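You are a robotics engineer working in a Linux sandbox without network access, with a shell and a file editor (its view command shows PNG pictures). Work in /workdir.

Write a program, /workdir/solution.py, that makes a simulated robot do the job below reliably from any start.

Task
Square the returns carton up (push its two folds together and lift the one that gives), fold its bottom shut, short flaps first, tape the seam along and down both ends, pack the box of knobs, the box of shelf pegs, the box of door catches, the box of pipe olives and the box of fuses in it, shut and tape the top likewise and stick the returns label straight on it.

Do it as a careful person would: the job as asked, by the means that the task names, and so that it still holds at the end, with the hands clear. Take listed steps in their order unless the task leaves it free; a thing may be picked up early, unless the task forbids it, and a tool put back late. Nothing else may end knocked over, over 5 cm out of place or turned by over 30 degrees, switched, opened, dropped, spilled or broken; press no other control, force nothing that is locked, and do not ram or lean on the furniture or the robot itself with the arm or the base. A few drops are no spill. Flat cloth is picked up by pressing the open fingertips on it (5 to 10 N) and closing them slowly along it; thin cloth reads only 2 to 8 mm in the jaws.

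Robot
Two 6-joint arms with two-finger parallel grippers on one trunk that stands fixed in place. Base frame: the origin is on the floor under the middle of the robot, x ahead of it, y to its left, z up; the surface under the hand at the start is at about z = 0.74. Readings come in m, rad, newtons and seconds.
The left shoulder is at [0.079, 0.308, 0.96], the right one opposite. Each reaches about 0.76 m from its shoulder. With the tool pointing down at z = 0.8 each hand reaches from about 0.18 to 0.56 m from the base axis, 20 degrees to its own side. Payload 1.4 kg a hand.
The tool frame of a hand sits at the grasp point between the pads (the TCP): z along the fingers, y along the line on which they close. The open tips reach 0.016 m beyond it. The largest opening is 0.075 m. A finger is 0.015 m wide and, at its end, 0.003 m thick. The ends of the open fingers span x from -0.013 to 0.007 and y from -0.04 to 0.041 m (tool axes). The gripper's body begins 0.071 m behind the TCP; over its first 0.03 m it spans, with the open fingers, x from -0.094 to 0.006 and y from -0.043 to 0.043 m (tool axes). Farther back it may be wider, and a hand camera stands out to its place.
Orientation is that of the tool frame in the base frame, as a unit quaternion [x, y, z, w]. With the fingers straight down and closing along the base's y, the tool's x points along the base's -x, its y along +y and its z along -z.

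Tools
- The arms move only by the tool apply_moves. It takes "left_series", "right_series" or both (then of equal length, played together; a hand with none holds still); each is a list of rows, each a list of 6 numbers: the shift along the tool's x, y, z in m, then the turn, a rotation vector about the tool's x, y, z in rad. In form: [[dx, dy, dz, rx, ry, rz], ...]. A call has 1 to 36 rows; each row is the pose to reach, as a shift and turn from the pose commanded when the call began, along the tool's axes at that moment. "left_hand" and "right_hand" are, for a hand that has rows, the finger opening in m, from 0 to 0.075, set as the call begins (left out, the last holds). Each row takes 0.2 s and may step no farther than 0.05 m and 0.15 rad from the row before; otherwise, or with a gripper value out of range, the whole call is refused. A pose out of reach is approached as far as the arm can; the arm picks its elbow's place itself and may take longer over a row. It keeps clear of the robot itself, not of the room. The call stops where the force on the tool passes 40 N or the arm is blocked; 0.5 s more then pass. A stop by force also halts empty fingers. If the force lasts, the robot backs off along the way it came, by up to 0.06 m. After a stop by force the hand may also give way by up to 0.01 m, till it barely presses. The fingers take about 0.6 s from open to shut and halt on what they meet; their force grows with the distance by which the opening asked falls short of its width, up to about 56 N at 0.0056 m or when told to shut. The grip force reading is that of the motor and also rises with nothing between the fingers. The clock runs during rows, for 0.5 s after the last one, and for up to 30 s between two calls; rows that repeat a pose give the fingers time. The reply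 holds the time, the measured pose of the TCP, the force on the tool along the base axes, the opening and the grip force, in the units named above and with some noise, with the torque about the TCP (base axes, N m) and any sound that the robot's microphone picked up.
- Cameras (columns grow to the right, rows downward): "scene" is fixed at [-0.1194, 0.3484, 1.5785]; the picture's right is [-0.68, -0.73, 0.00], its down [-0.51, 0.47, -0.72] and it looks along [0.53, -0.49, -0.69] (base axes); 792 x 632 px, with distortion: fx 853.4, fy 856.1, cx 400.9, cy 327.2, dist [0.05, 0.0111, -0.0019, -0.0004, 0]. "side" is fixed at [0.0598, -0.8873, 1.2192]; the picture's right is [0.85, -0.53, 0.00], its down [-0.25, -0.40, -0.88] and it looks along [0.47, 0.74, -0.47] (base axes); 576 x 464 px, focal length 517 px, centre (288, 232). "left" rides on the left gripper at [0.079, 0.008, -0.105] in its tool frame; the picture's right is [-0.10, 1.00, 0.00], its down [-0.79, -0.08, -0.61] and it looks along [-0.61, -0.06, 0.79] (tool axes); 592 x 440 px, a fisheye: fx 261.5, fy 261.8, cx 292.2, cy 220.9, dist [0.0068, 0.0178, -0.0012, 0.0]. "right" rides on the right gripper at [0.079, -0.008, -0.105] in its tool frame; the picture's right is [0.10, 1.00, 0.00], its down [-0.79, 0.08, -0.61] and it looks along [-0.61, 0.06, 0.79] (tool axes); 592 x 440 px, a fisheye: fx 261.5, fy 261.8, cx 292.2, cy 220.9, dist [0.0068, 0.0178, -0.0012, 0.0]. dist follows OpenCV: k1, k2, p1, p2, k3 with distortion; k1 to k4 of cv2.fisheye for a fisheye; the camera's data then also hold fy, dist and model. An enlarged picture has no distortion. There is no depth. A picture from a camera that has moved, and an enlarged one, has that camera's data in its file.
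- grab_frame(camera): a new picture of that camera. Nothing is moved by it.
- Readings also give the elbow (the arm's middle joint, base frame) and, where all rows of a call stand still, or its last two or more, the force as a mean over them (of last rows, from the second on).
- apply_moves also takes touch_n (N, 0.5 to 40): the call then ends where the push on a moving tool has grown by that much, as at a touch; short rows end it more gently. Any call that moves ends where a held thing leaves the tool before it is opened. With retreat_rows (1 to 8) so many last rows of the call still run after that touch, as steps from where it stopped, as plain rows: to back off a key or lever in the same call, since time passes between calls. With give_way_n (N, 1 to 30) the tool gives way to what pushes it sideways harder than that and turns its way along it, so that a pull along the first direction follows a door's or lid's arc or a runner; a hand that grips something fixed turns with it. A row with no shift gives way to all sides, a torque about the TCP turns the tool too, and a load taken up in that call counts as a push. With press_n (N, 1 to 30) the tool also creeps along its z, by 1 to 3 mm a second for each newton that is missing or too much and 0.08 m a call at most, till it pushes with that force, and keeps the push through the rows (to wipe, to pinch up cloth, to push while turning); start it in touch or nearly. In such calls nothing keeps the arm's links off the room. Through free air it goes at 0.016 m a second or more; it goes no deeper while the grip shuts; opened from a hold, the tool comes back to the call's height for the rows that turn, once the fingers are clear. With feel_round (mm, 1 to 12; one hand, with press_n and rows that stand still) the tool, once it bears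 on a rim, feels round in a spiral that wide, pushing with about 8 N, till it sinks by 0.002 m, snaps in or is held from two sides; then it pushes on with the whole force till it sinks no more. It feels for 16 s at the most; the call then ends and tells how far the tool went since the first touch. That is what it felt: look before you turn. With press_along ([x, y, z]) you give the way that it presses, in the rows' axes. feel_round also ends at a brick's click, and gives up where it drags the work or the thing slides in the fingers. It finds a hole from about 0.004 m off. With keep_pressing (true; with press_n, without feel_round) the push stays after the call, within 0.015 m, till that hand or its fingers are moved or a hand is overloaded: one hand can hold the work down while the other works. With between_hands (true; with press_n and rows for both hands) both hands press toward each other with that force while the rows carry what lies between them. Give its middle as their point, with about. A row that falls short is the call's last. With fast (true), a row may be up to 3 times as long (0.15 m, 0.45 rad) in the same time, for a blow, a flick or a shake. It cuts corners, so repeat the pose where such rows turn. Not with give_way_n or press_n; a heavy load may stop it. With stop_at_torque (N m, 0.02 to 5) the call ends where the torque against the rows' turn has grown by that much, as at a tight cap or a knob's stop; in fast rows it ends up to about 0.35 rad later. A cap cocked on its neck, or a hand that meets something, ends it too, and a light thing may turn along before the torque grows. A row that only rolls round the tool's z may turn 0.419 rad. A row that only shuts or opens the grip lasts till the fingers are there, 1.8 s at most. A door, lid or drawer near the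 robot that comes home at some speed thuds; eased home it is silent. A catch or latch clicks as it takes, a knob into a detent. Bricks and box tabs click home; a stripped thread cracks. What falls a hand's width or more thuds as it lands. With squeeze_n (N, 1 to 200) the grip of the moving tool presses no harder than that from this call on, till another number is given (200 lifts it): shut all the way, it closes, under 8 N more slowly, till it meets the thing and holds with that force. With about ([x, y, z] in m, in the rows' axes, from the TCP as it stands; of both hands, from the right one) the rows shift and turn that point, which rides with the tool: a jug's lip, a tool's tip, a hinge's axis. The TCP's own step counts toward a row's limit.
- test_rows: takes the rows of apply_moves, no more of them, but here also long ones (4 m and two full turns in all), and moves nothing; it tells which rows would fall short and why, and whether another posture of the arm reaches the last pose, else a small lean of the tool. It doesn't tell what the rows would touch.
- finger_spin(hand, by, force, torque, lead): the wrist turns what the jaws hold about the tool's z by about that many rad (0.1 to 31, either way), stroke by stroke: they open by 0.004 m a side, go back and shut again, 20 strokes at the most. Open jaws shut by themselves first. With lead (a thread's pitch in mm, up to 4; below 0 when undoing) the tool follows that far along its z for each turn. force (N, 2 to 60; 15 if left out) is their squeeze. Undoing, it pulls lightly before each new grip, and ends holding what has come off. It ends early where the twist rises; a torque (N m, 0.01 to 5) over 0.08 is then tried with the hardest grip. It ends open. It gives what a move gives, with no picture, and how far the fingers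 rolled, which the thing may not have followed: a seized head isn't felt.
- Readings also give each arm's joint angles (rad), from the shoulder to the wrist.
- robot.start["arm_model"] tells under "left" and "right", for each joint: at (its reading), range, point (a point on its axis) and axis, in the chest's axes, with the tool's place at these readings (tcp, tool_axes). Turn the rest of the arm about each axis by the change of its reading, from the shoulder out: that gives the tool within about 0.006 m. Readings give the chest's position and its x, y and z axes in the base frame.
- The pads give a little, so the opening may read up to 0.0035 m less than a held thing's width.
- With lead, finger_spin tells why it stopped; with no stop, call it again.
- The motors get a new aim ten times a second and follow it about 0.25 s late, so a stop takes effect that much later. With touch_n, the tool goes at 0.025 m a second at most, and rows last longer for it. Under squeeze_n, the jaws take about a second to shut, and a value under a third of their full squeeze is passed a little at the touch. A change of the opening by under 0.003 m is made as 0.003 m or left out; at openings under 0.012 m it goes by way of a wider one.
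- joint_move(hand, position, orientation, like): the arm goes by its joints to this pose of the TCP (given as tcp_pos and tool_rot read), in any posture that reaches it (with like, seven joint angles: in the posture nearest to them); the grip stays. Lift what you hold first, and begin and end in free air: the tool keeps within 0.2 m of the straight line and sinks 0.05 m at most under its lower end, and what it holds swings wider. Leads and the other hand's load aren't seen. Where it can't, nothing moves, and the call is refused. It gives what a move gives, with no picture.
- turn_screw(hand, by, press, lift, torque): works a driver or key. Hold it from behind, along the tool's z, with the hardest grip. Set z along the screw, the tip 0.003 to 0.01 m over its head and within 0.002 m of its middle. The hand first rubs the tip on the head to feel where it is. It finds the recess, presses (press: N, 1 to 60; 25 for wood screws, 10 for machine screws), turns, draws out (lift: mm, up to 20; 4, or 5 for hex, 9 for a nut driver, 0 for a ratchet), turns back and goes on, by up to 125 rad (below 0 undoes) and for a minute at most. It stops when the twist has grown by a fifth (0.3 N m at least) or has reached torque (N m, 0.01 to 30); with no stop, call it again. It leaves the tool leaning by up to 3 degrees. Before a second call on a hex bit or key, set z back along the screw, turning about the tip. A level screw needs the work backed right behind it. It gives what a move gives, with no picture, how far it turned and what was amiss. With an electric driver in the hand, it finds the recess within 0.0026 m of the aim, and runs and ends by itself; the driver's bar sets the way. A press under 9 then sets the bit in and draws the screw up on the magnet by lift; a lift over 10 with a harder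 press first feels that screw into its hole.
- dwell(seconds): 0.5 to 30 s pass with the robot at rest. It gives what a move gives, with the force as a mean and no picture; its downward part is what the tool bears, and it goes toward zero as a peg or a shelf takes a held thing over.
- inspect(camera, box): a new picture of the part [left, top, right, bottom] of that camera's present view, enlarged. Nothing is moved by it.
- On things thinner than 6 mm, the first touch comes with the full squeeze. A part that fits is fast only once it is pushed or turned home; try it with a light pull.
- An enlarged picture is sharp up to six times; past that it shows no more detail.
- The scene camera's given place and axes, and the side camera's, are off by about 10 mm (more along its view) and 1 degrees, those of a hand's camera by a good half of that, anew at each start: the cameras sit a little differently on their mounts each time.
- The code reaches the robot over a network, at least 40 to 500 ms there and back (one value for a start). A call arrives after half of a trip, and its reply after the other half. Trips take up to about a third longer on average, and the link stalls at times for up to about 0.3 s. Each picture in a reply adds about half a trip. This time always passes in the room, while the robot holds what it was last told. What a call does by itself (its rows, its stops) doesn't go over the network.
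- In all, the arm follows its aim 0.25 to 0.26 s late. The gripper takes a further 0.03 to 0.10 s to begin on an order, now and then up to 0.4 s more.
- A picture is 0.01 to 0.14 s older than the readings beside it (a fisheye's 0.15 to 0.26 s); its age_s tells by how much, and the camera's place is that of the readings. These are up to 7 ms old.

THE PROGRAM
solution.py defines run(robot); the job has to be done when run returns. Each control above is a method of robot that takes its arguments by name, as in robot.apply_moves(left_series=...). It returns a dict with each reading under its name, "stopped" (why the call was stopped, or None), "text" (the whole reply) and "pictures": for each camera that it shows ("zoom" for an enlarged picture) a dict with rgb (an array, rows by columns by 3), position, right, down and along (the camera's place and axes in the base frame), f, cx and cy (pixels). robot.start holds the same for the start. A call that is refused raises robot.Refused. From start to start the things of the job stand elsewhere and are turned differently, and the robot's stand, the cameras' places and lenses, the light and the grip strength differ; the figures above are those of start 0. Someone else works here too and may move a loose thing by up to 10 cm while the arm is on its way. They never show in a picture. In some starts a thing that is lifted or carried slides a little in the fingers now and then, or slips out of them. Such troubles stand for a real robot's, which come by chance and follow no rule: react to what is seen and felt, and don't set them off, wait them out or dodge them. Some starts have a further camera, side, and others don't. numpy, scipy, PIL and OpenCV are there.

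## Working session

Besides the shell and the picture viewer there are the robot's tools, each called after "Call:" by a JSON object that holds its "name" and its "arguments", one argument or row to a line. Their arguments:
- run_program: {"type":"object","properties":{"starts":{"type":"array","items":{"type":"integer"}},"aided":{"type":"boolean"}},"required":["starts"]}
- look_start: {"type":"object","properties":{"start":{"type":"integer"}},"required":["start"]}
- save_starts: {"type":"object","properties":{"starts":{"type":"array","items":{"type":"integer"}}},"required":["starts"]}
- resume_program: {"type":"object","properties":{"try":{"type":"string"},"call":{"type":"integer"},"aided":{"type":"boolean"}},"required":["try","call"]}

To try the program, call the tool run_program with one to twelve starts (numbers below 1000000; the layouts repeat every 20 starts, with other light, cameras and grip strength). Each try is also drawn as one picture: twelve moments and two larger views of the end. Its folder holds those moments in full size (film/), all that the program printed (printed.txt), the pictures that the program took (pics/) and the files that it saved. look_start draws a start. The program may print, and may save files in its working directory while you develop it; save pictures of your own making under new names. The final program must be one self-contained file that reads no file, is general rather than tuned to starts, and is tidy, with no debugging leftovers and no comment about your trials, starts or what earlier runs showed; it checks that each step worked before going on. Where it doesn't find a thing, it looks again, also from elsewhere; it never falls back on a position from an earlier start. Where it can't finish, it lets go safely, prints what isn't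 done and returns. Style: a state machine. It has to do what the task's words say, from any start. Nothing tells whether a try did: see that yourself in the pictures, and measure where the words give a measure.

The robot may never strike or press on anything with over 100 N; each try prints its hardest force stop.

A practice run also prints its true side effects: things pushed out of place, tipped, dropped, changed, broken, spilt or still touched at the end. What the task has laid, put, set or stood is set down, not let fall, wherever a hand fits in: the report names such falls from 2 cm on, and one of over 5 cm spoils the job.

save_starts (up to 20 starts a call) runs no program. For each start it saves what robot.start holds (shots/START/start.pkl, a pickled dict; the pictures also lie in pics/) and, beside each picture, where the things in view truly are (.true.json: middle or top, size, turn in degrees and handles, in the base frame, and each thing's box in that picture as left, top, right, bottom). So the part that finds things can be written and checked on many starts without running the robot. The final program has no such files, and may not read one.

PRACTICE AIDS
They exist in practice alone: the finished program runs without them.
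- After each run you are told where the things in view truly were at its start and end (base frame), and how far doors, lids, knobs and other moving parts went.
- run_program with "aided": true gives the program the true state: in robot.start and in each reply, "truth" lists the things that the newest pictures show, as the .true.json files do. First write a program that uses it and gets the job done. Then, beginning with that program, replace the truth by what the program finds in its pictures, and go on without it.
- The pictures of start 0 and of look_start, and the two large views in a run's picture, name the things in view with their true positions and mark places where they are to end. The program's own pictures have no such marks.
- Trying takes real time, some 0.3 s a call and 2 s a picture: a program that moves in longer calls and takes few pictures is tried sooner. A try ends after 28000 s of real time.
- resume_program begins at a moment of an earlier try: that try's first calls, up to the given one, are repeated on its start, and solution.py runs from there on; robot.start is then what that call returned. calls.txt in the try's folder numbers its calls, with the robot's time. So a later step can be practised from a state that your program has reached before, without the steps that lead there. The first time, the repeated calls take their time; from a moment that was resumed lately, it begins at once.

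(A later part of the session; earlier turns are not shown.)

Call:
{"name": "run_program", "arguments": {
  "starts": [195,216,197,219,181,206,189,212,187,200,193,202],
  "aided": true
}}

```text
start 195: the program crashed; ended at 0 s after 0 calls; force stops 0; side effects: none; picture: runs/064_start195/film.png
truly, at the start (base frame, m): returns carton middle [0.379, -0.229, 0.742], turned -85.0 degrees; box of knobs middle [0.343, -0.007, 0.758], turned 2.0 degrees; returns carton inside top [0.334, -0.233, 0.828], turned -85.0 degrees; box of shelf pegs middle [0.32, 0.079, 0.755], turned 111.0 degrees; box of door catches middle [0.38, 0.232, 0.757], turned -67.0 degrees; box of pipe olives middle [0.452, 0.06, 0.756], turned 81.0 degrees; box of fuses middle [0.468, -0.03, 0.754], turned 16.0 degrees; returns label middle [0.546, 0.141, 0.815], turned -88.0 degrees; returns carton left bottom flap middle [0.286, -0.202, 0.749], turned to 0.0 degrees (shut 90.0, open 0.0); returns carton front bottom flap middle [0.285, -0.238, 0.742], turned to 0.0 degrees (shut 90.0, open 0.0); returns carton left wall middle [0.375, -0.194, 0.749], turned to 2.0 degrees (shut 90.0, open 0.0); returns carton back bottom flap middle [0.301, -0.407, 0.752], turned to 0.0 degrees (shut 90.0, open 0.0); returns carton back wall middle [0.395, -0.398, 0.752], turned to 178.0 degrees (shut 90.0, open 0.0); returns carton left top flap middle [0.465, -0.185, 0.749], turned to 0.0 degrees (shut 90.0, open 0.0); returns carton front top flap middle [0.472, -0.22, 0.742], turned to 0.0 degrees (shut 90.0, open 0.0); returns carton right bottom flap middle [0.309, -0.441, 0.745], turned to -0.0 degrees (shut 90.0, open 0.0)
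truly, at the end (base frame, m): returns carton middle [0.379, -0.229, 0.742], turned -85.0 degrees; box of knobs middle [0.343, -0.007, 0.758], turned 2.0 degrees; returns carton inside top [0.334, -0.233, 0.828], turned -85.0 degrees; box of shelf pegs middle [0.32, 0.079, 0.755], turned 111.0 degrees; box of door catches middle [0.38, 0.232, 0.757], turned -67.0 degrees; box of pipe olives middle [0.452, 0.06, 0.756], turned 81.0 degrees; box of fuses middle [0.468, -0.03, 0.754], turned 16.0 degrees; returns label middle [0.546, 0.141, 0.815], turned -88.0 degrees; returns carton left bottom flap middle [0.286, -0.202, 0.749], turned to 0.0 degrees (shut 90.0, open 0.0); returns carton front bottom flap middle [0.285, -0.238, 0.742], turned to 0.0 degrees (shut 90.0, open 0.0); returns carton left wall middle [0.375, -0.194, 0.749], turned to 2.0 degrees (shut 90.0, open 0.0); returns carton back bottom flap middle [0.301, -0.407, 0.752], turned to 0.0 degrees (shut 90.0, open 0.0); returns carton back wall middle [0.395, -0.398, 0.752], turned to 178.0 degrees (shut 90.0, open 0.0); returns carton left top flap middle [0.465, -0.185, 0.749], turned to 0.0 degrees (shut 90.0, open 0.0); returns carton front top flap middle [0.472, -0.22, 0.742], turned to 0.0 degrees (shut 90.0, open 0.0); returns carton right bottom flap middle [0.309, -0.441, 0.745], turned to -0.0 degrees (shut 90.0, open 0.0)
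truly, parts that move: returns carton left bottom flap turns from 90 (shut) to 0 (open) degrees: 0 at the start, 0 to 0 on the way, 0 at the end; returns carton front bottom flap turns from 90 (shut) to 0 (open) degrees: 0 at the start, 0 to 0 on the way, 0 at the end; returns carton left wall turns from 90 (shut) to 0 (open) degrees: 2 at the start, 2 to 2 on the way, 2 at the end; returns carton back bottom flap turns from 90 (shut) to 0 (open) degrees: 0 at the start, 0 to 0 on the way, 0 at the end; returns carton back wall turns from 90 (shut) to 0 (open) degrees: 178 at the start, 178 to 178 on the way, 178 at the end; returns carton left top flap turns from 90 (shut) to 0 (open) degrees: 0 at the start, 0 to 0 on the way, 0 at the end; returns carton front top flap turns from 90 (shut) to 0 (open) degrees: 0 at the start, 0 to 0 on the way, 0 at the end; returns carton right bottom flap turns from 90 (shut) to 0 (open) degrees: -0 at the start, -0 to -0 on the way, -0 at the end
Traceback (most recent call last):
  File "solution.py", line 3389, in run
    try: (EXPERIMENT or Job.run)(job)
         ~~~~~~~~~~~~~~~~~~~~~~~^^^^^
  File "solution.py", line 3222, in run
    if self.checkpoint(): return  # DEV
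       ~~~~~~~~~~~~~~~^^
  File "solution.py", line 3364, in checkpoint
    with open(f"cp_{self.calls():04d}_{self.state.name}.pkl", "wb") as f: pickle.dump({"t": t, "call": self.calls(), "job": plain(self)}, f)
                                                                          ~~~~~~~~~~~^^^^^^^^^^^^^^^^^^^^^^^^^^^^^^^^^^^^^^^^^^^^^^^^^^^^^^^
_pickle.PicklingError: Can't pickle <class '<run_path>.Trouble'>: import of module '<run_path>' failed

start 216: the program crashed; ended at 0 s after 0 calls; force stops 0; side effects: none; picture: runs/064_start216/film.png
truly, at the start (base frame, m): returns carton middle [0.515, -0.216, 0.742], turned -103.0 degrees; box of knobs middle [0.422, 0.018, 0.758], turned -36.0 degrees; returns carton inside top [0.472, -0.206, 0.828], turned -103.0 degrees; box of shelf pegs middle [0.294, 0.18, 0.755], turned 54.0 degrees; box of door catches middle [0.384, 0.164, 0.757], turned 68.0 degrees; box of pipe olives middle [0.327, 0.005, 0.756], turned 114.0 degrees; box of fuses middle [0.588, -0.029, 0.754], turned -154.0 degrees; returns label middle [0.578, 0.118, 0.815], turned -76.0 degrees; returns carton front bottom flap middle [0.424, -0.195, 0.742], turned to 0.0 degrees (shut 90.0, open 0.0); returns carton left bottom flap middle [0.436, -0.161, 0.749], turned to 0.0 degrees (shut 90.0, open 0.0); returns carton back bottom flap middle [0.386, -0.36, 0.752], turned to 0.0 degrees (shut 90.0, open 0.0); returns carton right bottom flap middle [0.381, -0.395, 0.745], turned to -0.0 degrees (shut 90.0, open 0.0); returns carton left wall middle [0.523, -0.182, 0.749], turned to 2.0 degrees (shut 90.0, open 0.0); returns carton back wall middle [0.477, -0.381, 0.752], turned to 178.0 degrees (shut 90.0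, open 0.0); returns carton right wall middle [0.469, -0.416, 0.745], turned to 2.0 degrees (shut 90.0, open 0.0); returns carton left top flap middle [0.611, -0.202, 0.749], turned to 0.0 degrees (shut 90.0, open 0.0)
truly, at the end (base frame, m): returns carton middle [0.515, -0.216, 0.742], turned -103.0 degrees; box of knobs middle [0.422, 0.018, 0.758], turned -36.0 degrees; returns carton inside top [0.472, -0.206, 0.828], turned -103.0 degrees; box of shelf pegs middle [0.294, 0.18, 0.755], turned 54.0 degrees; box of door catches middle [0.384, 0.164, 0.757], turned 68.0 degrees; box of pipe olives middle [0.327, 0.005, 0.756], turned 114.0 degrees; box of fuses middle [0.588, -0.029, 0.754], turned -154.0 degrees; returns label middle [0.578, 0.118, 0.815], turned -76.0 degrees; returns carton front bottom flap middle [0.424, -0.195, 0.742], turned to 0.0 degrees (shut 90.0, open 0.0); returns carton left bottom flap middle [0.436, -0.161, 0.749], turned to 0.0 degrees (shut 90.0, open 0.0); returns carton back bottom flap middle [0.386, -0.36, 0.752], turned to 0.0 degrees (shut 90.0, open 0.0); returns carton right bottom flap middle [0.381, -0.395, 0.745], turned to -0.0 degrees (shut 90.0, open 0.0); returns carton left wall middle [0.523, -0.182, 0.749], turned to 2.0 degrees (shut 90.0, open 0.0); returns carton back wall middle [0.477, -0.381, 0.752], turned to 178.0 degrees (shut 90.0, open 0.0); returns carton right wall middle [0.469, -0.416, 0.745], turned to 2.0 degrees (shut 90.0, open 0.0); returns carton left top flap middle [0.611, -0.202, 0.749], turned to 0.0 degrees (shut 90.0, open 0.0)
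truly, parts that move: returns carton front bottom flap turns from 90 (shut) to 0 (open) degrees: 0 at the start, 0 to 0 on the way, 0 at the end; returns carton left bottom flap turns from 90 (shut) to 0 (open) degrees: 0 at the start, 0 to 0 on the way, 0 at the end; returns carton back bottom flap turns from 90 (shut) to 0 (open) degrees: 0 at the start, 0 to 0 on the way, 0 at the end; returns carton right bottom flap turns from 90 (shut) to 0 (open) degrees: -0 at the start, -0 to -0 on the way, -0 at the end; returns carton left wall turns from 90 (shut) to 0 (open) degrees: 2 at the start, 2 to 2 on the way, 2 at the end; returns carton back wall turns from 90 (shut) to 0 (open) degrees: 178 at the start, 178 to 178 on the way, 178 at the end; returns carton right wall turns from 90 (shut) to 0 (open) degrees: 2 at the start, 2 to 2 on the way, 2 at the end; returns carton left top flap turns from 90 (shut) to 0 (open) degrees: 0 at the start, 0 to 0 on the way, 0 at the end
Traceback (most recent call last):
  File "solution.py", line 3389, in run
    try: (EXPERIMENT or Job.run)(job)
         ~~~~~~~~~~~~~~~~~~~~~~~^^^^^
  File "solution.py", line 3222, in run
    if self.checkpoint(): return  # DEV
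       ~~~~~~~~~~~~~~~^^
  File "solution.py", line 3364, in checkpoint
    with open(f"cp_{self.calls():04d}_{self.state.name}.pkl", "wb") as f: pickle.dump({"t": t, "call": self.calls(), "job": plain(self)}, f)
                                                                          ~~~~~~~~~~~^^^^^^^^^^^^^^^^^^^^^^^^^^^^^^^^^^^^^^^^^^^^^^^^^^^^^^^
_pickle.PicklingError: Can't pickle <class '<run_path>.Trouble'>: import of module '<run_path>' failed

start 197: the program crashed; ended at 0 s after 0 calls; force stops 0; side effects: none; picture: runs/064_start197/film.png
truly, at the start (base frame, m): returns carton middle [0.447, -0.21, 0.742], turned -112.0 degrees; box of knobs middle [0.358, -0.005, 0.758], turned 20.0 degrees; returns carton inside top [0.405, -0.193, 0.828], turned -112.0 degrees; box of shelf pegs middle [0.379, 0.255, 0.755], turned 99.0 degrees; box of door catches middle [0.392, 0.149, 0.757], turned 47.0 degrees; box of pipe olives middle [0.539, 0.011, 0.756], turned -6.0 degrees; box of fuses middle [0.666, 0.023, 0.754], turned -21.0 degrees; returns label middle [0.53, 0.148, 0.815], turned -66.0 degrees; returns carton left bottom flap middle [0.377, -0.144, 0.749], turned to 0.0 degrees (shut 90.0, open 0.0); returns carton front bottom flap middle [0.36, -0.175, 0.742], turned to 0.0 degrees (shut 90.0, open 0.0); returns carton left wall middle [0.46, -0.178, 0.749], turned to 2.0 degrees (shut 90.0, open 0.0); returns carton back bottom flap middle [0.295, -0.332, 0.752], turned to 0.0 degrees (shut 90.0, open 0.0); returns carton right bottom flap middle [0.285, -0.366, 0.745], turned to -0.0 degrees (shut 90.0, open 0.0); returns carton back wall middle [0.382, -0.367, 0.752], turned to 178.0 degrees (shut 90.0, open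 0.0); returns carton left top flap middle [0.543, -0.212, 0.749], turned to 0.0 degrees (shut 90.0, open 0.0); returns carton right wall middle [0.368, -0.4, 0.745], turned to 2.0 degrees (shut 90.0, open 0.0)
truly, at the end (base frame, m): returns carton middle [0.447, -0.21, 0.742], turned -112.0 degrees; box of knobs middle [0.358, -0.005, 0.758], turned 20.0 degrees; returns carton inside top [0.405, -0.193, 0.828], turned -112.0 degrees; box of shelf pegs middle [0.379, 0.255, 0.755], turned 99.0 degrees; box of door catches middle [0.392, 0.149, 0.757], turned 47.0 degrees; box of pipe olives middle [0.539, 0.011, 0.756], turned -6.0 degrees; box of fuses middle [0.666, 0.023, 0.754], turned -21.0 degrees; returns label middle [0.53, 0.148, 0.815], turned -66.0 degrees; returns carton left bottom flap middle [0.377, -0.144, 0.749], turned to 0.0 degrees (shut 90.0, open 0.0); returns carton front bottom flap middle [0.36, -0.175, 0.742], turned to 0.0 degrees (shut 90.0, open 0.0); returns carton left wall middle [0.46, -0.178, 0.749], turned to 2.0 degrees (shut 90.0, open 0.0); returns carton back bottom flap middle [0.295, -0.332, 0.752], turned to 0.0 degrees (shut 90.0, open 0.0); returns carton right bottom flap middle [0.285, -0.366, 0.745], turned to -0.0 degrees (shut 90.0, open 0.0); returns carton back wall middle [0.382, -0.367, 0.752], turned to 178.0 degrees (shut 90.0, open 0.0); returns carton left top flap middle [0.543, -0.212, 0.749], turned to 0.0 degrees (shut 90.0, open 0.0); returns carton right wall middle [0.368, -0.4, 0.745], turned to 2.0 degrees (shut 90.0, open 0.0)
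truly, parts that move: returns carton left bottom flap turns from 90 (shut) to 0 (open) degrees: 0 at the start, 0 to 0 on the way, 0 at the end; returns carton front bottom flap turns from 90 (shut) to 0 (open) degrees: 0 at the start, 0 to 0 on the way, 0 at the end; returns carton left wall turns from 90 (shut) to 0 (open) degrees: 2 at the start, 2 to 2 on the way, 2 at the end; returns carton back bottom flap turns from 90 (shut) to 0 (open) degrees: 0 at the start, 0 to 0 on the way, 0 at the end; returns carton right bottom flap turns from 90 (shut) to 0 (open) degrees: -0 at the start, -0 to -0 on the way, -0 at the end; returns carton back wall turns from 90 (shut) to 0 (open) degrees: 178 at the start, 178 to 178 on the way, 178 at the end; returns carton left top flap turns from 90 (shut) to 0 (open) degrees: 0 at the start, 0 to 0 on the way, 0 at the end; returns carton right wall turns from 90 (shut) to 0 (open) degrees: 2 at the start, 2 to 2 on the way, 2 at the end
Traceback (most recent call last):
  File "solution.py", line 3389, in run
    try: (EXPERIMENT or Job.run)(job)
         ~~~~~~~~~~~~~~~~~~~~~~~^^^^^
  File "solution.py", line 3222, in run
    if self.checkpoint(): return  # DEV
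       ~~~~~~~~~~~~~~~^^
  File "solution.py", line 3364, in checkpoint
    with open(f"cp_{self.calls():04d}_{self.state.name}.pkl", "wb") as f: pickle.dump({"t": t, "call": self.calls(), "job": plain(self)}, f)
                                                                          ~~~~~~~~~~~^^^^^^^^^^^^^^^^^^^^^^^^^^^^^^^^^^^^^^^^^^^^^^^^^^^^^^^
_pickle.PicklingError: Can't pickle <class '<run_path>.Trouble'>: import of module '<run_path>' failed

start 219: the program crashed; ended at 0 s after 0 calls; force stops 0; side effects: none; picture: runs/064_start219/film.png
truly, at the start (base frame, m): returns carton middle [0.519, -0.197, 0.742], turned -108.0 degrees; box of knobs middle [0.544, -0.003, 0.758], turned -155.0 degrees; returns carton inside top [0.477, -0.183, 0.828], turned -108.0 degrees; box of shelf pegs middle [0.347, 0.222, 0.755], turned -9.0 degrees; box of door catches middle [0.342, -0.003, 0.757], turned 87.0 degrees; box of pipe olives middle [0.671, -0.034, 0.756], turned -147.0 degrees; box of fuses middle [0.458, 0.146, 0.754], turned 73.0 degrees; returns label middle [0.61, 0.13, 0.815], turned -66.0 degrees; returns carton front bottom flap middle [0.43, -0.169, 0.742], turned to 0.0 degrees (shut 90.0, open 0.0); returns carton back bottom flap middle [0.379, -0.331, 0.752], turned to 0.0 degrees (shut 90.0, open 0.0); returns carton left bottom flap middle [0.444, -0.136, 0.749], turned to 0.0 degrees (shut 90.0, open 0.0); returns carton right bottom flap middle [0.372, -0.365, 0.745], turned to -0.0 degrees (shut 90.0, open 0.0); returns carton back wall middle [0.468, -0.359, 0.752], turned to 178.0 degrees (shut 90.0, open 0.0); returns carton left wall middle [0.53, -0.163, 0.749], turned to 2.0 degrees (shut 90.0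, open 0.0); returns carton right wall middle [0.458, -0.393, 0.745], turned to 2.0 degrees (shut 90.0, open 0.0); returns carton left top flap middle [0.616, -0.19, 0.749], turned to 0.0 degrees (shut 90.0, open 0.0)
truly, at the end (base frame, m): returns carton middle [0.519, -0.197, 0.742], turned -108.0 degrees; box of knobs middle [0.544, -0.003, 0.758], turned -155.0 degrees; returns carton inside top [0.477, -0.183, 0.828], turned -108.0 degrees; box of shelf pegs middle [0.347, 0.222, 0.755], turned -9.0 degrees; box of door catches middle [0.342, -0.003, 0.757], turned 87.0 degrees; box of pipe olives middle [0.671, -0.034, 0.756], turned -147.0 degrees; box of fuses middle [0.458, 0.146, 0.754], turned 73.0 degrees; returns label middle [0.61, 0.13, 0.815], turned -66.0 degrees; returns carton front bottom flap middle [0.43, -0.169, 0.742], turned to 0.0 degrees (shut 90.0, open 0.0); returns carton back bottom flap middle [0.379, -0.331, 0.752], turned to 0.0 degrees (shut 90.0, open 0.0); returns carton left bottom flap middle [0.444, -0.136, 0.749], turned to 0.0 degrees (shut 90.0, open 0.0); returns carton right bottom flap middle [0.372, -0.365, 0.745], turned to -0.0 degrees (shut 90.0, open 0.0); returns carton back wall middle [0.468, -0.359, 0.752], turned to 178.0 degrees (shut 90.0, open 0.0); returns carton left wall middle [0.53, -0.163, 0.749], turned to 2.0 degrees (shut 90.0, open 0.0); returns carton right wall middle [0.458, -0.393, 0.745], turned to 2.0 degrees (shut 90.0, open 0.0); returns carton left top flap middle [0.616, -0.19, 0.749], turned to 0.0 degrees (shut 90.0, open 0.0)
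truly, parts that move: returns carton front bottom flap turns from 90 (shut) to 0 (open) degrees: 0 at the start, 0 to 0 on the way, 0 at the end; returns carton back bottom flap turns from 90 (shut) to 0 (open) degrees: 0 at the start, 0 to 0 on the way, 0 at the end; returns carton left bottom flap turns from 90 (shut) to 0 (open) degrees: 0 at the start, 0 to 0 on the way, 0 at the end; returns carton right bottom flap turns from 90 (shut) to 0 (open) degrees: -0 at the start, -0 to -0 on the way, -0 at the end; returns carton back wall turns from 90 (shut) to 0 (open) degrees: 178 at the start, 178 to 178 on the way, 178 at the end; returns carton left wall turns from 90 (shut) to 0 (open) degrees: 2 at the start, 2 to 2 on the way, 2 at the end; returns carton right wall turns from 90 (shut) to 0 (open) degrees: 2 at the start, 2 to 2 on the way, 2 at the end; returns carton left top flap turns from 90 (shut) to 0 (open) degrees: 0 at the start, 0 to 0 on the way, 0 at the end
Traceback (most recent call last):
  File "solution.py", line 3389, in run
    try: (EXPERIMENT or Job.run)(job)
         ~~~~~~~~~~~~~~~~~~~~~~~^^^^^
  File "solution.py", line 3222, in run
    if self.checkpoint(): return  # DEV
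       ~~~~~~~~~~~~~~~^^
  File "solution.py", line 3364, in checkpoint
    with open(f"cp_{self.calls():04d}_{self.state.name}.pkl", "wb") as f: pickle.dump({"t": t, "call": self.calls(), "job": plain(self)}, f)
                                                                          ~~~~~~~~~~~^^^^^^^^^^^^^^^^^^^^^^^^^^^^^^^^^^^^^^^^^^^^^^^^^^^^^^^
_pickle.PicklingError: Can't pickle <class '<run_path>.Trouble'>: import of module '<run_path>' failed

start 181: the program crashed; ended at 0 s after 0 calls; force stops 0; side effects: none; picture: runs/064_start181/film.png
truly, at the start (base frame, m): returns carton middle [0.477, -0.344, 0.742], turned -82.0 degrees; box of knobs middle [0.54, -0.133, 0.758], turned 134.0 degrees; returns carton inside top [0.433, -0.35, 0.828], turned -82.0 degrees; box of shelf pegs middle [0.439, 0.0, 0.755], turned -163.0 degrees; box of door catches middle [0.485, 0.133, 0.757], turned -170.0 degrees; box of pipe olives middle [0.576, -0.022, 0.756], turned -120.0 degrees; box of fuses middle [0.682, -0.095, 0.754], turned -15.0 degrees; returns label middle [0.672, 0.044, 0.815], turned -76.0 degrees; returns carton left bottom flap middle [0.383, -0.321, 0.749], turned to 0.0 degrees (shut 90.0, open 0.0); returns carton front bottom flap middle [0.384, -0.357, 0.742], turned to 0.0 degrees (shut 90.0, open 0.0); returns carton left wall middle [0.472, -0.309, 0.749], turned to 2.0 degrees (shut 90.0, open 0.0); returns carton left top flap middle [0.561, -0.297, 0.749], turned to 0.0 degrees (shut 90.0, open 0.0); returns carton back bottom flap middle [0.407, -0.525, 0.752], turned to 0.0 degrees (shut 90.0, open 0.0); returns carton front top flap middle [0.57, -0.331, 0.742], turned to 0.0 degrees (shut 90.0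, open 0.0); returns carton back wall middle [0.5, -0.512, 0.752], turned to 178.0 degrees (shut 90.0, open 0.0); returns carton right bottom flap middle [0.415, -0.559, 0.745], turned to -0.0 degrees (shut 90.0, open 0.0)
truly, at the end (base frame, m): returns carton middle [0.477, -0.344, 0.742], turned -82.0 degrees; box of knobs middle [0.54, -0.133, 0.758], turned 134.0 degrees; returns carton inside top [0.433, -0.35, 0.828], turned -82.0 degrees; box of shelf pegs middle [0.439, 0.0, 0.755], turned -163.0 degrees; box of door catches middle [0.485, 0.133, 0.757], turned -170.0 degrees; box of pipe olives middle [0.576, -0.022, 0.756], turned -120.0 degrees; box of fuses middle [0.682, -0.095, 0.754], turned -15.0 degrees; returns label middle [0.672, 0.044, 0.815], turned -76.0 degrees; returns carton left bottom flap middle [0.383, -0.321, 0.749], turned to 0.0 degrees (shut 90.0, open 0.0); returns carton front bottom flap middle [0.384, -0.357, 0.742], turned to 0.0 degrees (shut 90.0, open 0.0); returns carton left wall middle [0.472, -0.309, 0.749], turned to 2.0 degrees (shut 90.0, open 0.0); returns carton left top flap middle [0.561, -0.297, 0.749], turned to 0.0 degrees (shut 90.0, open 0.0); returns carton back bottom flap middle [0.407, -0.525, 0.752], turned to 0.0 degrees (shut 90.0, open 0.0); returns carton front top flap middle [0.57, -0.331, 0.742], turned to 0.0 degrees (shut 90.0, open 0.0); returns carton back wall middle [0.5, -0.512, 0.752], turned to 178.0 degrees (shut 90.0, open 0.0); returns carton right bottom flap middle [0.415, -0.559, 0.745], turned to -0.0 degrees (shut 90.0, open 0.0)
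truly, parts that move: returns carton left bottom flap turns from 90 (shut) to 0 (open) degrees: 0 at the start, 0 to 0 on the way, 0 at the end; returns carton front bottom flap turns from 90 (shut) to 0 (open) degrees: 0 at the start, 0 to 0 on the way, 0 at the end; returns carton left wall turns from 90 (shut) to 0 (open) degrees: 2 at the start, 2 to 2 on the way, 2 at the end; returns carton left top flap turns from 90 (shut) to 0 (open) degrees: 0 at the start, 0 to 0 on the way, 0 at the end; returns carton back bottom flap turns from 90 (shut) to 0 (open) degrees: 0 at the start, 0 to 0 on the way, 0 at the end; returns carton front top flap turns from 90 (shut) to 0 (open) degrees: 0 at the start, 0 to 0 on the way, 0 at the end; returns carton back wall turns from 90 (shut) to 0 (open) degrees: 178 at the start, 178 to 178 on the way, 178 at the end; returns carton right bottom flap turns from 90 (shut) to 0 (open) degrees: -0 at the start, -0 to -0 on the way, -0 at the end
Traceback (most recent call last):
  File "solution.py", line 3389, in run
    try: (EXPERIMENT or Job.run)(job)
         ~~~~~~~~~~~~~~~~~~~~~~~^^^^^
  File "solution.py", line 3222, in run
    if self.checkpoint(): return  # DEV
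       ~~~~~~~~~~~~~~~^^
  File "solution.py", line 3364, in checkpoint
    with open(f"cp_{self.calls():04d}_{self.state.name}.pkl", "wb") as f: pickle.dump({"t": t, "call": self.calls(), "job": plain(self)}, f)
                                                                          ~~~~~~~~~~~^^^^^^^^^^^^^^^^^^^^^^^^^^^^^^^^^^^^^^^^^^^^^^^^^^^^^^^
_pickle.PicklingError: Can't pickle <class '<run_path>.Trouble'>: import of module '<run_path>' failed

start 206: the program crashed; ended at 0 s after 0 calls; force stops 0; side effects: none; picture: runs/064_start206/film.png
truly, at the start (base frame, m): returns carton middle [0.461, -0.215, 0.742], turned -65.0 degrees; box of knobs middle [0.468, 0.015, 0.758], turned 83.0 degrees; returns carton inside top [0.421, -0.234, 0.828], turned -65.0 degrees; box of shelf pegs middle [0.454, 0.145, 0.755], turned 133.0 degrees; box of door catches middle [0.374, 0.012, 0.757], turned -123.0 degrees; box of pipe olives middle [0.744, -0.113, 0.756], turned 114.0 degrees; box of fuses middle [0.617, -0.077, 0.754], turned -147.0 degrees; returns label middle [0.597, 0.097, 0.815], turned -79.0 degrees; returns carton left bottom flap middle [0.365, -0.221, 0.749], turned to 0.0 degrees (shut 90.0, open 0.0); returns carton front bottom flap middle [0.376, -0.255, 0.742], turned to 0.0 degrees (shut 90.0, open 0.0); returns carton left wall middle [0.446, -0.183, 0.749], turned to 2.0 degrees (shut 90.0, open 0.0); returns carton left top flap middle [0.527, -0.144, 0.749], turned to 0.0 degrees (shut 90.0, open 0.0); returns carton front top flap middle [0.546, -0.174, 0.742], turned to 0.0 degrees (shut 90.0, open 0.0); returns carton back bottom flap middle [0.449, -0.408, 0.752], turned to 0.0 degrees (shut 90.0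, open 0.0); returns carton back wall middle [0.534, -0.368, 0.752], turned to 178.0 degrees (shut 90.0, open 0.0); returns carton right bottom flap middle [0.468, -0.438, 0.745], turned to -0.0 degrees (shut 90.0, open 0.0)
truly, at the end (base frame, m): returns carton middle [0.461, -0.215, 0.742], turned -65.0 degrees; box of knobs middle [0.468, 0.015, 0.758], turned 83.0 degrees; returns carton inside top [0.421, -0.234, 0.828], turned -65.0 degrees; box of shelf pegs middle [0.454, 0.145, 0.755], turned 133.0 degrees; box of door catches middle [0.374, 0.012, 0.757], turned -123.0 degrees; box of pipe olives middle [0.744, -0.113, 0.756], turned 114.0 degrees; box of fuses middle [0.617, -0.077, 0.754], turned -147.0 degrees; returns label middle [0.597, 0.097, 0.815], turned -79.0 degrees; returns carton left bottom flap middle [0.365, -0.221, 0.749], turned to 0.0 degrees (shut 90.0, open 0.0); returns carton front bottom flap middle [0.376, -0.255, 0.742], turned to 0.0 degrees (shut 90.0, open 0.0); returns carton left wall middle [0.446, -0.183, 0.749], turned to 2.0 degrees (shut 90.0, open 0.0); returns carton left top flap middle [0.527, -0.144, 0.749], turned to 0.0 degrees (shut 90.0, open 0.0); returns carton front top flap middle [0.546, -0.174, 0.742], turned to 0.0 degrees (shut 90.0, open 0.0); returns carton back bottom flap middle [0.449, -0.408, 0.752], turned to 0.0 degrees (shut 90.0, open 0.0); returns carton back wall middle [0.534, -0.368, 0.752], turned to 178.0 degrees (shut 90.0, open 0.0); returns carton right bottom flap middle [0.468, -0.438, 0.745], turned to -0.0 degrees (shut 90.0, open 0.0)
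truly, parts that move: returns carton left bottom flap turns from 90 (shut) to 0 (open) degrees: 0 at the start, 0 to 0 on the way, 0 at the end; returns carton front bottom flap turns from 90 (shut) to 0 (open) degrees: 0 at the start, 0 to 0 on the way, 0 at the end; returns carton left wall turns from 90 (shut) to 0 (open) degrees: 2 at the start, 2 to 2 on the way, 2 at the end; returns carton left top flap turns from 90 (shut) to 0 (open) degrees: 0 at the start, 0 to 0 on the way, 0 at the end; returns carton front top flap turns from 90 (shut) to 0 (open) degrees: 0 at the start, 0 to 0 on the way, 0 at the end; returns carton back bottom flap turns from 90 (shut) to 0 (open) degrees: 0 at the start, 0 to 0 on the way, 0 at the end; returns carton back wall turns from 90 (shut) to 0 (open) degrees: 178 at the start, 178 to 178 on the way, 178 at the end; returns carton right bottom flap turns from 90 (shut) to 0 (open) degrees: -0 at the start, -0 to -0 on the way, -0 at the end
Traceback (most recent call last):
  File "solution.py", line 3389, in run
    try: (EXPERIMENT or Job.run)(job)
         ~~~~~~~~~~~~~~~~~~~~~~~^^^^^
  File "solution.py", line 3222, in run
    if self.checkpoint(): return  # DEV
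       ~~~~~~~~~~~~~~~^^
  File "solution.py", line 3364, in checkpoint
    with open(f"cp_{self.calls():04d}_{self.state.name}.pkl", "wb") as f: pickle.dump({"t": t, "call": self.calls(), "job": plain(self)}, f)
                                                                          ~~~~~~~~~~~^^^^^^^^^^^^^^^^^^^^^^^^^^^^^^^^^^^^^^^^^^^^^^^^^^^^^^^
_pickle.PicklingError: Can't pickle <class '<run_path>.Trouble'>: import of module '<run_path>' failed

start 189: the program crashed; ended at 0 s after 0 calls; force stops 0; side effects: none; picture: runs/064_start189/film.png
truly, at the start (base frame, m): returns carton middle [0.443, -0.173, 0.742], turned -94.0 degrees; box of knobs middle [0.452, 0.019, 0.758], turned 102.0 degrees; returns carton inside top [0.398, -0.17, 0.828], turned -94.0 degrees; box of shelf pegs middle [0.37, 0.151, 0.755], turned 1.0 degrees; box of door catches middle [0.395, 0.24, 0.757], turned 126.0 degrees; box of pipe olives middle [0.707, -0.035, 0.756], turned 94.0 degrees; box of fuses middle [0.623, 0.043, 0.754], turned -170.0 degrees; returns label middle [0.567, 0.215, 0.815], turned -95.0 degrees; returns carton front bottom flap middle [0.349, -0.166, 0.742], turned to 0.0 degrees (shut 90.0, open 0.0); returns carton left bottom flap middle [0.356, -0.132, 0.749], turned to 0.0 degrees (shut 90.0, open 0.0); returns carton left wall middle [0.445, -0.138, 0.749], turned to 2.0 degrees (shut 90.0, open 0.0); returns carton back bottom flap middle [0.337, -0.336, 0.752], turned to 0.0 degrees (shut 90.0, open 0.0); returns carton back wall middle [0.431, -0.343, 0.752], turned to 178.0 degrees (shut 90.0, open 0.0); returns carton right bottom flap middle [0.338, -0.371, 0.745], turned to -0.0 degrees (shut 90.0, open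 0.0); returns carton right wall middle [0.428, -0.378, 0.745], turned to 2.0 degrees (shut 90.0, open 0.0); returns carton left top flap middle [0.535, -0.145, 0.749], turned to 0.0 degrees (shut 90.0, open 0.0)
truly, at the end (base frame, m): returns carton middle [0.443, -0.173, 0.742], turned -94.0 degrees; box of knobs middle [0.452, 0.019, 0.758], turned 102.0 degrees; returns carton inside top [0.398, -0.17, 0.828], turned -94.0 degrees; box of shelf pegs middle [0.37, 0.151, 0.755], turned 1.0 degrees; box of door catches middle [0.395, 0.24, 0.757], turned 126.0 degrees; box of pipe olives middle [0.707, -0.035, 0.756], turned 94.0 degrees; box of fuses middle [0.623, 0.043, 0.754], turned -170.0 degrees; returns label middle [0.567, 0.215, 0.815], turned -95.0 degrees; returns carton front bottom flap middle [0.349, -0.166, 0.742], turned to 0.0 degrees (shut 90.0, open 0.0); returns carton left bottom flap middle [0.356, -0.132, 0.749], turned to 0.0 degrees (shut 90.0, open 0.0); returns carton left wall middle [0.445, -0.138, 0.749], turned to 2.0 degrees (shut 90.0, open 0.0); returns carton back bottom flap middle [0.337, -0.336, 0.752], turned to 0.0 degrees (shut 90.0, open 0.0); returns carton back wall middle [0.431, -0.343, 0.752], turned to 178.0 degrees (shut 90.0, open 0.0); returns carton right bottom flap middle [0.338, -0.371, 0.745], turned to -0.0 degrees (shut 90.0, open 0.0); returns carton right wall middle [0.428, -0.378, 0.745], turned to 2.0 degrees (shut 90.0, open 0.0); returns carton left top flap middle [0.535, -0.145, 0.749], turned to 0.0 degrees (shut 90.0, open 0.0)
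truly, parts that move: returns carton front bottom flap turns from 90 (shut) to 0 (open) degrees: 0 at the start, 0 to 0 on the way, 0 at the end; returns carton left bottom flap turns from 90 (shut) to 0 (open) degrees: 0 at the start, 0 to 0 on the way, 0 at the end; returns carton left wall turns from 90 (shut) to 0 (open) degrees: 2 at the start, 2 to 2 on the way, 2 at the end; returns carton back bottom flap turns from 90 (shut) to 0 (open) degrees: 0 at the start, 0 to 0 on the way, 0 at the end; returns carton back wall turns from 90 (shut) to 0 (open) degrees: 178 at the start, 178 to 178 on the way, 178 at the end; returns carton right bottom flap turns from 90 (shut) to 0 (open) degrees: -0 at the start, -0 to -0 on the way, -0 at the end; returns carton right wall turns from 90 (shut) to 0 (open) degrees: 2 at the start, 2 to 2 on the way, 2 at the end; returns carton left top flap turns from 90 (shut) to 0 (open) degrees: 0 at the start, 0 to 0 on the way, 0 at the end
Traceback (most recent call last):
  File "solution.py", line 3389, in run
    try: (EXPERIMENT or Job.run)(job)
         ~~~~~~~~~~~~~~~~~~~~~~~^^^^^
  File "solution.py", line 3222, in run
    if self.checkpoint(): return  # DEV
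       ~~~~~~~~~~~~~~~^^
  File "solution.py", line 3364, in checkpoint
    with open(f"cp_{self.calls():04d}_{self.state.name}.pkl", "wb") as f: pickle.dump({"t": t, "call": self.calls(), "job": plain(self)}, f)
                                                                          ~~~~~~~~~~~^^^^^^^^^^^^^^^^^^^^^^^^^^^^^^^^^^^^^^^^^^^^^^^^^^^^^^^
_pickle.PicklingError: Can't pickle <class '<run_path>.Trouble'>: import of module '<run_path>' failed

start 212: the program crashed; ended at 0 s after 0 calls; force stops 0; side effects: none; picture: runs/064_start212/film.png
truly, at the start (base frame, m): returns carton middle [0.483, -0.29, 0.742], turned -94.0 degrees; box of knobs middle [0.518, -0.107, 0.758], turned 167.0 degrees; returns carton inside top [0.438, -0.287, 0.828], turned -94.0 degrees; box of shelf pegs middle [0.391, 0.078, 0.755], turned 121.0 degrees; box of door catches middle [0.533, -0.006, 0.757], turned -25.0 degrees; box of pipe olives middle [0.422, -0.017, 0.756], turned -57.0 degrees; box of fuses middle [0.711, -0.164, 0.754], turned -100.0 degrees; returns label middle [0.658, 0.033, 0.815], turned -68.0 degrees; returns carton left bottom flap middle [0.395, -0.249, 0.749], turned to 0.0 degrees (shut 90.0, open 0.0); returns carton front bottom flap middle [0.389, -0.284, 0.742], turned to 0.0 degrees (shut 90.0, open 0.0); returns carton left wall middle [0.485, -0.255, 0.749], turned to 2.0 degrees (shut 90.0, open 0.0); returns carton back bottom flap middle [0.378, -0.453, 0.752], turned to 0.0 degrees (shut 90.0, open 0.0); returns carton right bottom flap middle [0.379, -0.489, 0.745], turned to -0.0 degrees (shut 90.0, open 0.0); returns carton back wall middle [0.472, -0.459, 0.752], turned to 178.0 degrees (shut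 90.0, open 0.0); returns carton left top flap middle [0.575, -0.261, 0.749], turned to 0.0 degrees (shut 90.0, open 0.0); returns carton front top flap middle [0.576, -0.296, 0.742], turned to 0.0 degrees (shut 90.0, open 0.0)
truly, at the end (base frame, m): returns carton middle [0.483, -0.29, 0.742], turned -94.0 degrees; box of knobs middle [0.518, -0.107, 0.758], turned 167.0 degrees; returns carton inside top [0.438, -0.287, 0.828], turned -94.0 degrees; box of shelf pegs middle [0.391, 0.078, 0.755], turned 121.0 degrees; box of door catches middle [0.533, -0.006, 0.757], turned -25.0 degrees; box of pipe olives middle [0.422, -0.017, 0.756], turned -57.0 degrees; box of fuses middle [0.711, -0.164, 0.754], turned -100.0 degrees; returns label middle [0.658, 0.033, 0.815], turned -68.0 degrees; returns carton left bottom flap middle [0.395, -0.249, 0.749], turned to 0.0 degrees (shut 90.0, open 0.0); returns carton front bottom flap middle [0.389, -0.284, 0.742], turned to 0.0 degrees (shut 90.0, open 0.0); returns carton left wall middle [0.485, -0.255, 0.749], turned to 2.0 degrees (shut 90.0, open 0.0); returns carton back bottom flap middle [0.378, -0.453, 0.752], turned to 0.0 degrees (shut 90.0, open 0.0); returns carton right bottom flap middle [0.379, -0.489, 0.745], turned to -0.0 degrees (shut 90.0, open 0.0); returns carton back wall middle [0.472, -0.459, 0.752], turned to 178.0 degrees (shut 90.0, open 0.0); returns carton left top flap middle [0.575, -0.261, 0.749], turned to 0.0 degrees (shut 90.0, open 0.0); returns carton front top flap middle [0.576, -0.296, 0.742], turned to 0.0 degrees (shut 90.0, open 0.0)
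truly, parts that move: returns carton left bottom flap turns from 90 (shut) to 0 (open) degrees: 0 at the start, 0 to 0 on the way, 0 at the end; returns carton front bottom flap turns from 90 (shut) to 0 (open) degrees: 0 at the start, 0 to 0 on the way, 0 at the end; returns carton left wall turns from 90 (shut) to 0 (open) degrees: 2 at the start, 2 to 2 on the way, 2 at the end; returns carton back bottom flap turns from 90 (shut) to 0 (open) degrees: 0 at the start, 0 to 0 on the way, 0 at the end; returns carton right bottom flap turns from 90 (shut) to 0 (open) degrees: -0 at the start, -0 to -0 on the way, -0 at the end; returns carton back wall turns from 90 (shut) to 0 (open) degrees: 178 at the start, 178 to 178 on the way, 178 at the end; returns carton left top flap turns from 90 (shut) to 0 (open) degrees: 0 at the start, 0 to 0 on the way, 0 at the end; returns carton front top flap turns from 90 (shut) to 0 (open) degrees: 0 at the start, 0 to 0 on the way, 0 at the end
Traceback (most recent call last):
  File "solution.py", line 3389, in run
    try: (EXPERIMENT or Job.run)(job)
         ~~~~~~~~~~~~~~~~~~~~~~~^^^^^
  File "solution.py", line 3222, in run
    if self.checkpoint(): return  # DEV
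       ~~~~~~~~~~~~~~~^^
  File "solution.py", line 3364, in checkpoint
    with open(f"cp_{self.calls():04d}_{self.state.name}.pkl", "wb") as f: pickle.dump({"t": t, "call": self.calls(), "job": plain(self)}, f)
                                                                          ~~~~~~~~~~~^^^^^^^^^^^^^^^^^^^^^^^^^^^^^^^^^^^^^^^^^^^^^^^^^^^^^^^
_pickle.PicklingError: Can't pickle <class '<run_path>.Trouble'>: import of module '<run_path>' failed

start 187: the program crashed; ended at 0 s after 0 calls; force stops 0; side effects: none; picture: runs/064_start187/film.png
truly, at the start (base frame, m): returns carton middle [0.409, -0.207, 0.742], turned -64.0 degrees; box of knobs middle [0.349, 0.018, 0.758], turned 63.0 degrees; returns carton inside top [0.369, -0.227, 0.828], turned -64.0 degrees; box of shelf pegs middle [0.474, 0.02, 0.755], turned -82.0 degrees; box of door catches middle [0.501, 0.134, 0.757], turned 139.0 degrees; box of pipe olives middle [0.366, 0.197, 0.756], turned -174.0 degrees; box of fuses middle [0.621, -0.036, 0.754], turned -92.0 degrees; returns label middle [0.636, 0.101, 0.815], turned -70.0 degrees; returns carton left bottom flap middle [0.313, -0.215, 0.749], turned to 0.0 degrees (shut 90.0, open 0.0); returns carton left wall middle [0.394, -0.176, 0.749], turned to 2.0 degrees (shut 90.0, open 0.0); returns carton front bottom flap middle [0.325, -0.248, 0.742], turned to 0.0 degrees (shut 90.0, open 0.0); returns carton left top flap middle [0.475, -0.137, 0.749], turned to 0.0 degrees (shut 90.0, open 0.0); returns carton front top flap middle [0.494, -0.167, 0.742], turned to 0.0 degrees (shut 90.0, open 0.0); returns carton back bottom flap middle [0.398, -0.401, 0.752], turned to 0.0 degrees (shut 90.0,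 open 0.0); returns carton back wall middle [0.482, -0.361, 0.752], turned to 178.0 degrees (shut 90.0, open 0.0); returns carton right bottom flap middle [0.416, -0.431, 0.745], turned to -0.0 degrees (shut 90.0, open 0.0)
truly, at the end (base frame, m): returns carton middle [0.409, -0.207, 0.742], turned -64.0 degrees; box of knobs middle [0.349, 0.018, 0.758], turned 63.0 degrees; returns carton inside top [0.369, -0.227, 0.828], turned -64.0 degrees; box of shelf pegs middle [0.474, 0.02, 0.755], turned -82.0 degrees; box of door catches middle [0.501, 0.134, 0.757], turned 139.0 degrees; box of pipe olives middle [0.366, 0.197, 0.756], turned -174.0 degrees; box of fuses middle [0.621, -0.036, 0.754], turned -92.0 degrees; returns label middle [0.636, 0.101, 0.815], turned -70.0 degrees; returns carton left bottom flap middle [0.313, -0.215, 0.749], turned to 0.0 degrees (shut 90.0, open 0.0); returns carton left wall middle [0.394, -0.176, 0.749], turned to 2.0 degrees (shut 90.0, open 0.0); returns carton front bottom flap middle [0.325, -0.248, 0.742], turned to 0.0 degrees (shut 90.0, open 0.0); returns carton left top flap middle [0.475, -0.137, 0.749], turned to 0.0 degrees (shut 90.0, open 0.0); returns carton front top flap middle [0.494, -0.167, 0.742], turned to 0.0 degrees (shut 90.0, open 0.0); returns carton back bottom flap middle [0.398, -0.401, 0.752], turned to 0.0 degrees (shut 90.0, open 0.0); returns carton back wall middle [0.482, -0.361, 0.752], turned to 178.0 degrees (shut 90.0, open 0.0); returns carton right bottom flap middle [0.416, -0.431, 0.745], turned to -0.0 degrees (shut 90.0, open 0.0)
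truly, parts that move: returns carton left bottom flap turns from 90 (shut) to 0 (open) degrees: 0 at the start, 0 to 0 on the way, 0 at the end; returns carton left wall turns from 90 (shut) to 0 (open) degrees: 2 at the start, 2 to 2 on the way, 2 at the end; returns carton front bottom flap turns from 90 (shut) to 0 (open) degrees: 0 at the start, 0 to 0 on the way, 0 at the end; returns carton left top flap turns from 90 (shut) to 0 (open) degrees: 0 at the start, 0 to 0 on the way, 0 at the end; returns carton front top flap turns from 90 (shut) to 0 (open) degrees: 0 at the start, 0 to 0 on the way, 0 at the end; returns carton back bottom flap turns from 90 (shut) to 0 (open) degrees: 0 at the start, 0 to 0 on the way, 0 at the end; returns carton back wall turns from 90 (shut) to 0 (open) degrees: 178 at the start, 178 to 178 on the way, 178 at the end; returns carton right bottom flap turns from 90 (shut) to 0 (open) degrees: -0 at the start, -0 to -0 on the way, -0 at the end
Traceback (most recent call last):
  File "solution.py", line 3389, in run
    try: (EXPERIMENT or Job.run)(job)
         ~~~~~~~~~~~~~~~~~~~~~~~^^^^^
  File "solution.py", line 3222, in run
    if self.checkpoint(): return  # DEV
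       ~~~~~~~~~~~~~~~^^
  File "solution.py", line 3364, in checkpoint
    with open(f"cp_{self.calls():04d}_{self.state.name}.pkl", "wb") as f: pickle.dump({"t": t, "call": self.calls(), "job": plain(self)}, f)
                                                                          ~~~~~~~~~~~^^^^^^^^^^^^^^^^^^^^^^^^^^^^^^^^^^^^^^^^^^^^^^^^^^^^^^^
_pickle.PicklingError: Can't pickle <class '<run_path>.Trouble'>: import of module '<run_path>' failed

start 200: the program crashed; ended at 0 s after 0 calls; force stops 0; side effects: none; picture: runs/064_start200/film.png
truly, at the start (base frame, m): returns carton middle [0.429, -0.235, 0.742], turned -83.0 degrees; box of knobs middle [0.407, -0.046, 0.758], turned 76.0 degrees; returns carton inside top [0.385, -0.24, 0.828], turned -83.0 degrees; box of shelf pegs middle [0.35, 0.102, 0.755], turned 19.0 degrees; box of door catches middle [0.514, 0.089, 0.757], turned -113.0 degrees; box of pipe olives middle [0.516, -0.035, 0.756], turned -37.0 degrees; box of fuses middle [0.399, 0.252, 0.754], turned -30.0 degrees; returns label middle [0.654, 0.06, 0.815], turned -97.0 degrees; returns carton left bottom flap middle [0.335, -0.211, 0.749], turned to 0.0 degrees (shut 90.0, open 0.0); returns carton front bottom flap middle [0.336, -0.246, 0.742], turned to 0.0 degrees (shut 90.0, open 0.0); returns carton left wall middle [0.425, -0.2, 0.749], turned to 2.0 degrees (shut 90.0, open 0.0); returns carton left top flap middle [0.514, -0.189, 0.749], turned to 0.0 degrees (shut 90.0, open 0.0); returns carton back bottom flap middle [0.357, -0.415, 0.752], turned to 0.0 degrees (shut 90.0, open 0.0); returns carton front top flap middle [0.522, -0.223, 0.742], turned to 0.0 degrees (shut 90.0, open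 0.0); returns carton back wall middle [0.45, -0.403, 0.752], turned to 178.0 degrees (shut 90.0, open 0.0); returns carton right bottom flap middle [0.365, -0.449, 0.745], turned to -0.0 degrees (shut 90.0, open 0.0)
truly, at the end (base frame, m): returns carton middle [0.429, -0.235, 0.742], turned -83.0 degrees; box of knobs middle [0.407, -0.046, 0.758], turned 76.0 degrees; returns carton inside top [0.385, -0.24, 0.828], turned -83.0 degrees; box of shelf pegs middle [0.35, 0.102, 0.755], turned 19.0 degrees; box of door catches middle [0.514, 0.089, 0.757], turned -113.0 degrees; box of pipe olives middle [0.516, -0.035, 0.756], turned -37.0 degrees; box of fuses middle [0.399, 0.252, 0.754], turned -30.0 degrees; returns label middle [0.654, 0.06, 0.815], turned -97.0 degrees; returns carton left bottom flap middle [0.335, -0.211, 0.749], turned to 0.0 degrees (shut 90.0, open 0.0); returns carton front bottom flap middle [0.336, -0.246, 0.742], turned to 0.0 degrees (shut 90.0, open 0.0); returns carton left wall middle [0.425, -0.2, 0.749], turned to 2.0 degrees (shut 90.0, open 0.0); returns carton left top flap middle [0.514, -0.189, 0.749], turned to 0.0 degrees (shut 90.0, open 0.0); returns carton back bottom flap middle [0.357, -0.415, 0.752], turned to 0.0 degrees (shut 90.0, open 0.0); returns carton front top flap middle [0.522, -0.223, 0.742], turned to 0.0 degrees (shut 90.0, open 0.0); returns carton back wall middle [0.45, -0.403, 0.752], turned to 178.0 degrees (shut 90.0, open 0.0); returns carton right bottom flap middle [0.365, -0.449, 0.745], turned to -0.0 degrees (shut 90.0, open 0.0)
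truly, parts that move: returns carton left bottom flap turns from 90 (shut) to 0 (open) degrees: 0 at the start, 0 to 0 on the way, 0 at the end; returns carton front bottom flap turns from 90 (shut) to 0 (open) degrees: 0 at the start, 0 to 0 on the way, 0 at the end; returns carton left wall turns from 90 (shut) to 0 (open) degrees: 2 at the start, 2 to 2 on the way, 2 at the end; returns carton left top flap turns from 90 (shut) to 0 (open) degrees: 0 at the start, 0 to 0 on the way, 0 at the end; returns carton back bottom flap turns from 90 (shut) to 0 (open) degrees: 0 at the start, 0 to 0 on the way, 0 at the end; returns carton front top flap turns from 90 (shut) to 0 (open) degrees: 0 at the start, 0 to 0 on the way, 0 at the end; returns carton back wall turns from 90 (shut) to 0 (open) degrees: 178 at the start, 178 to 178 on the way, 178 at the end; returns carton right bottom flap turns from 90 (shut) to 0 (open) degrees: -0 at the start, -0 to -0 on the way, -0 at the end
Traceback (most recent call last):
  File "solution.py", line 3389, in run
    try: (EXPERIMENT or Job.run)(job)
         ~~~~~~~~~~~~~~~~~~~~~~~^^^^^
  File "solution.py", line 3222, in run
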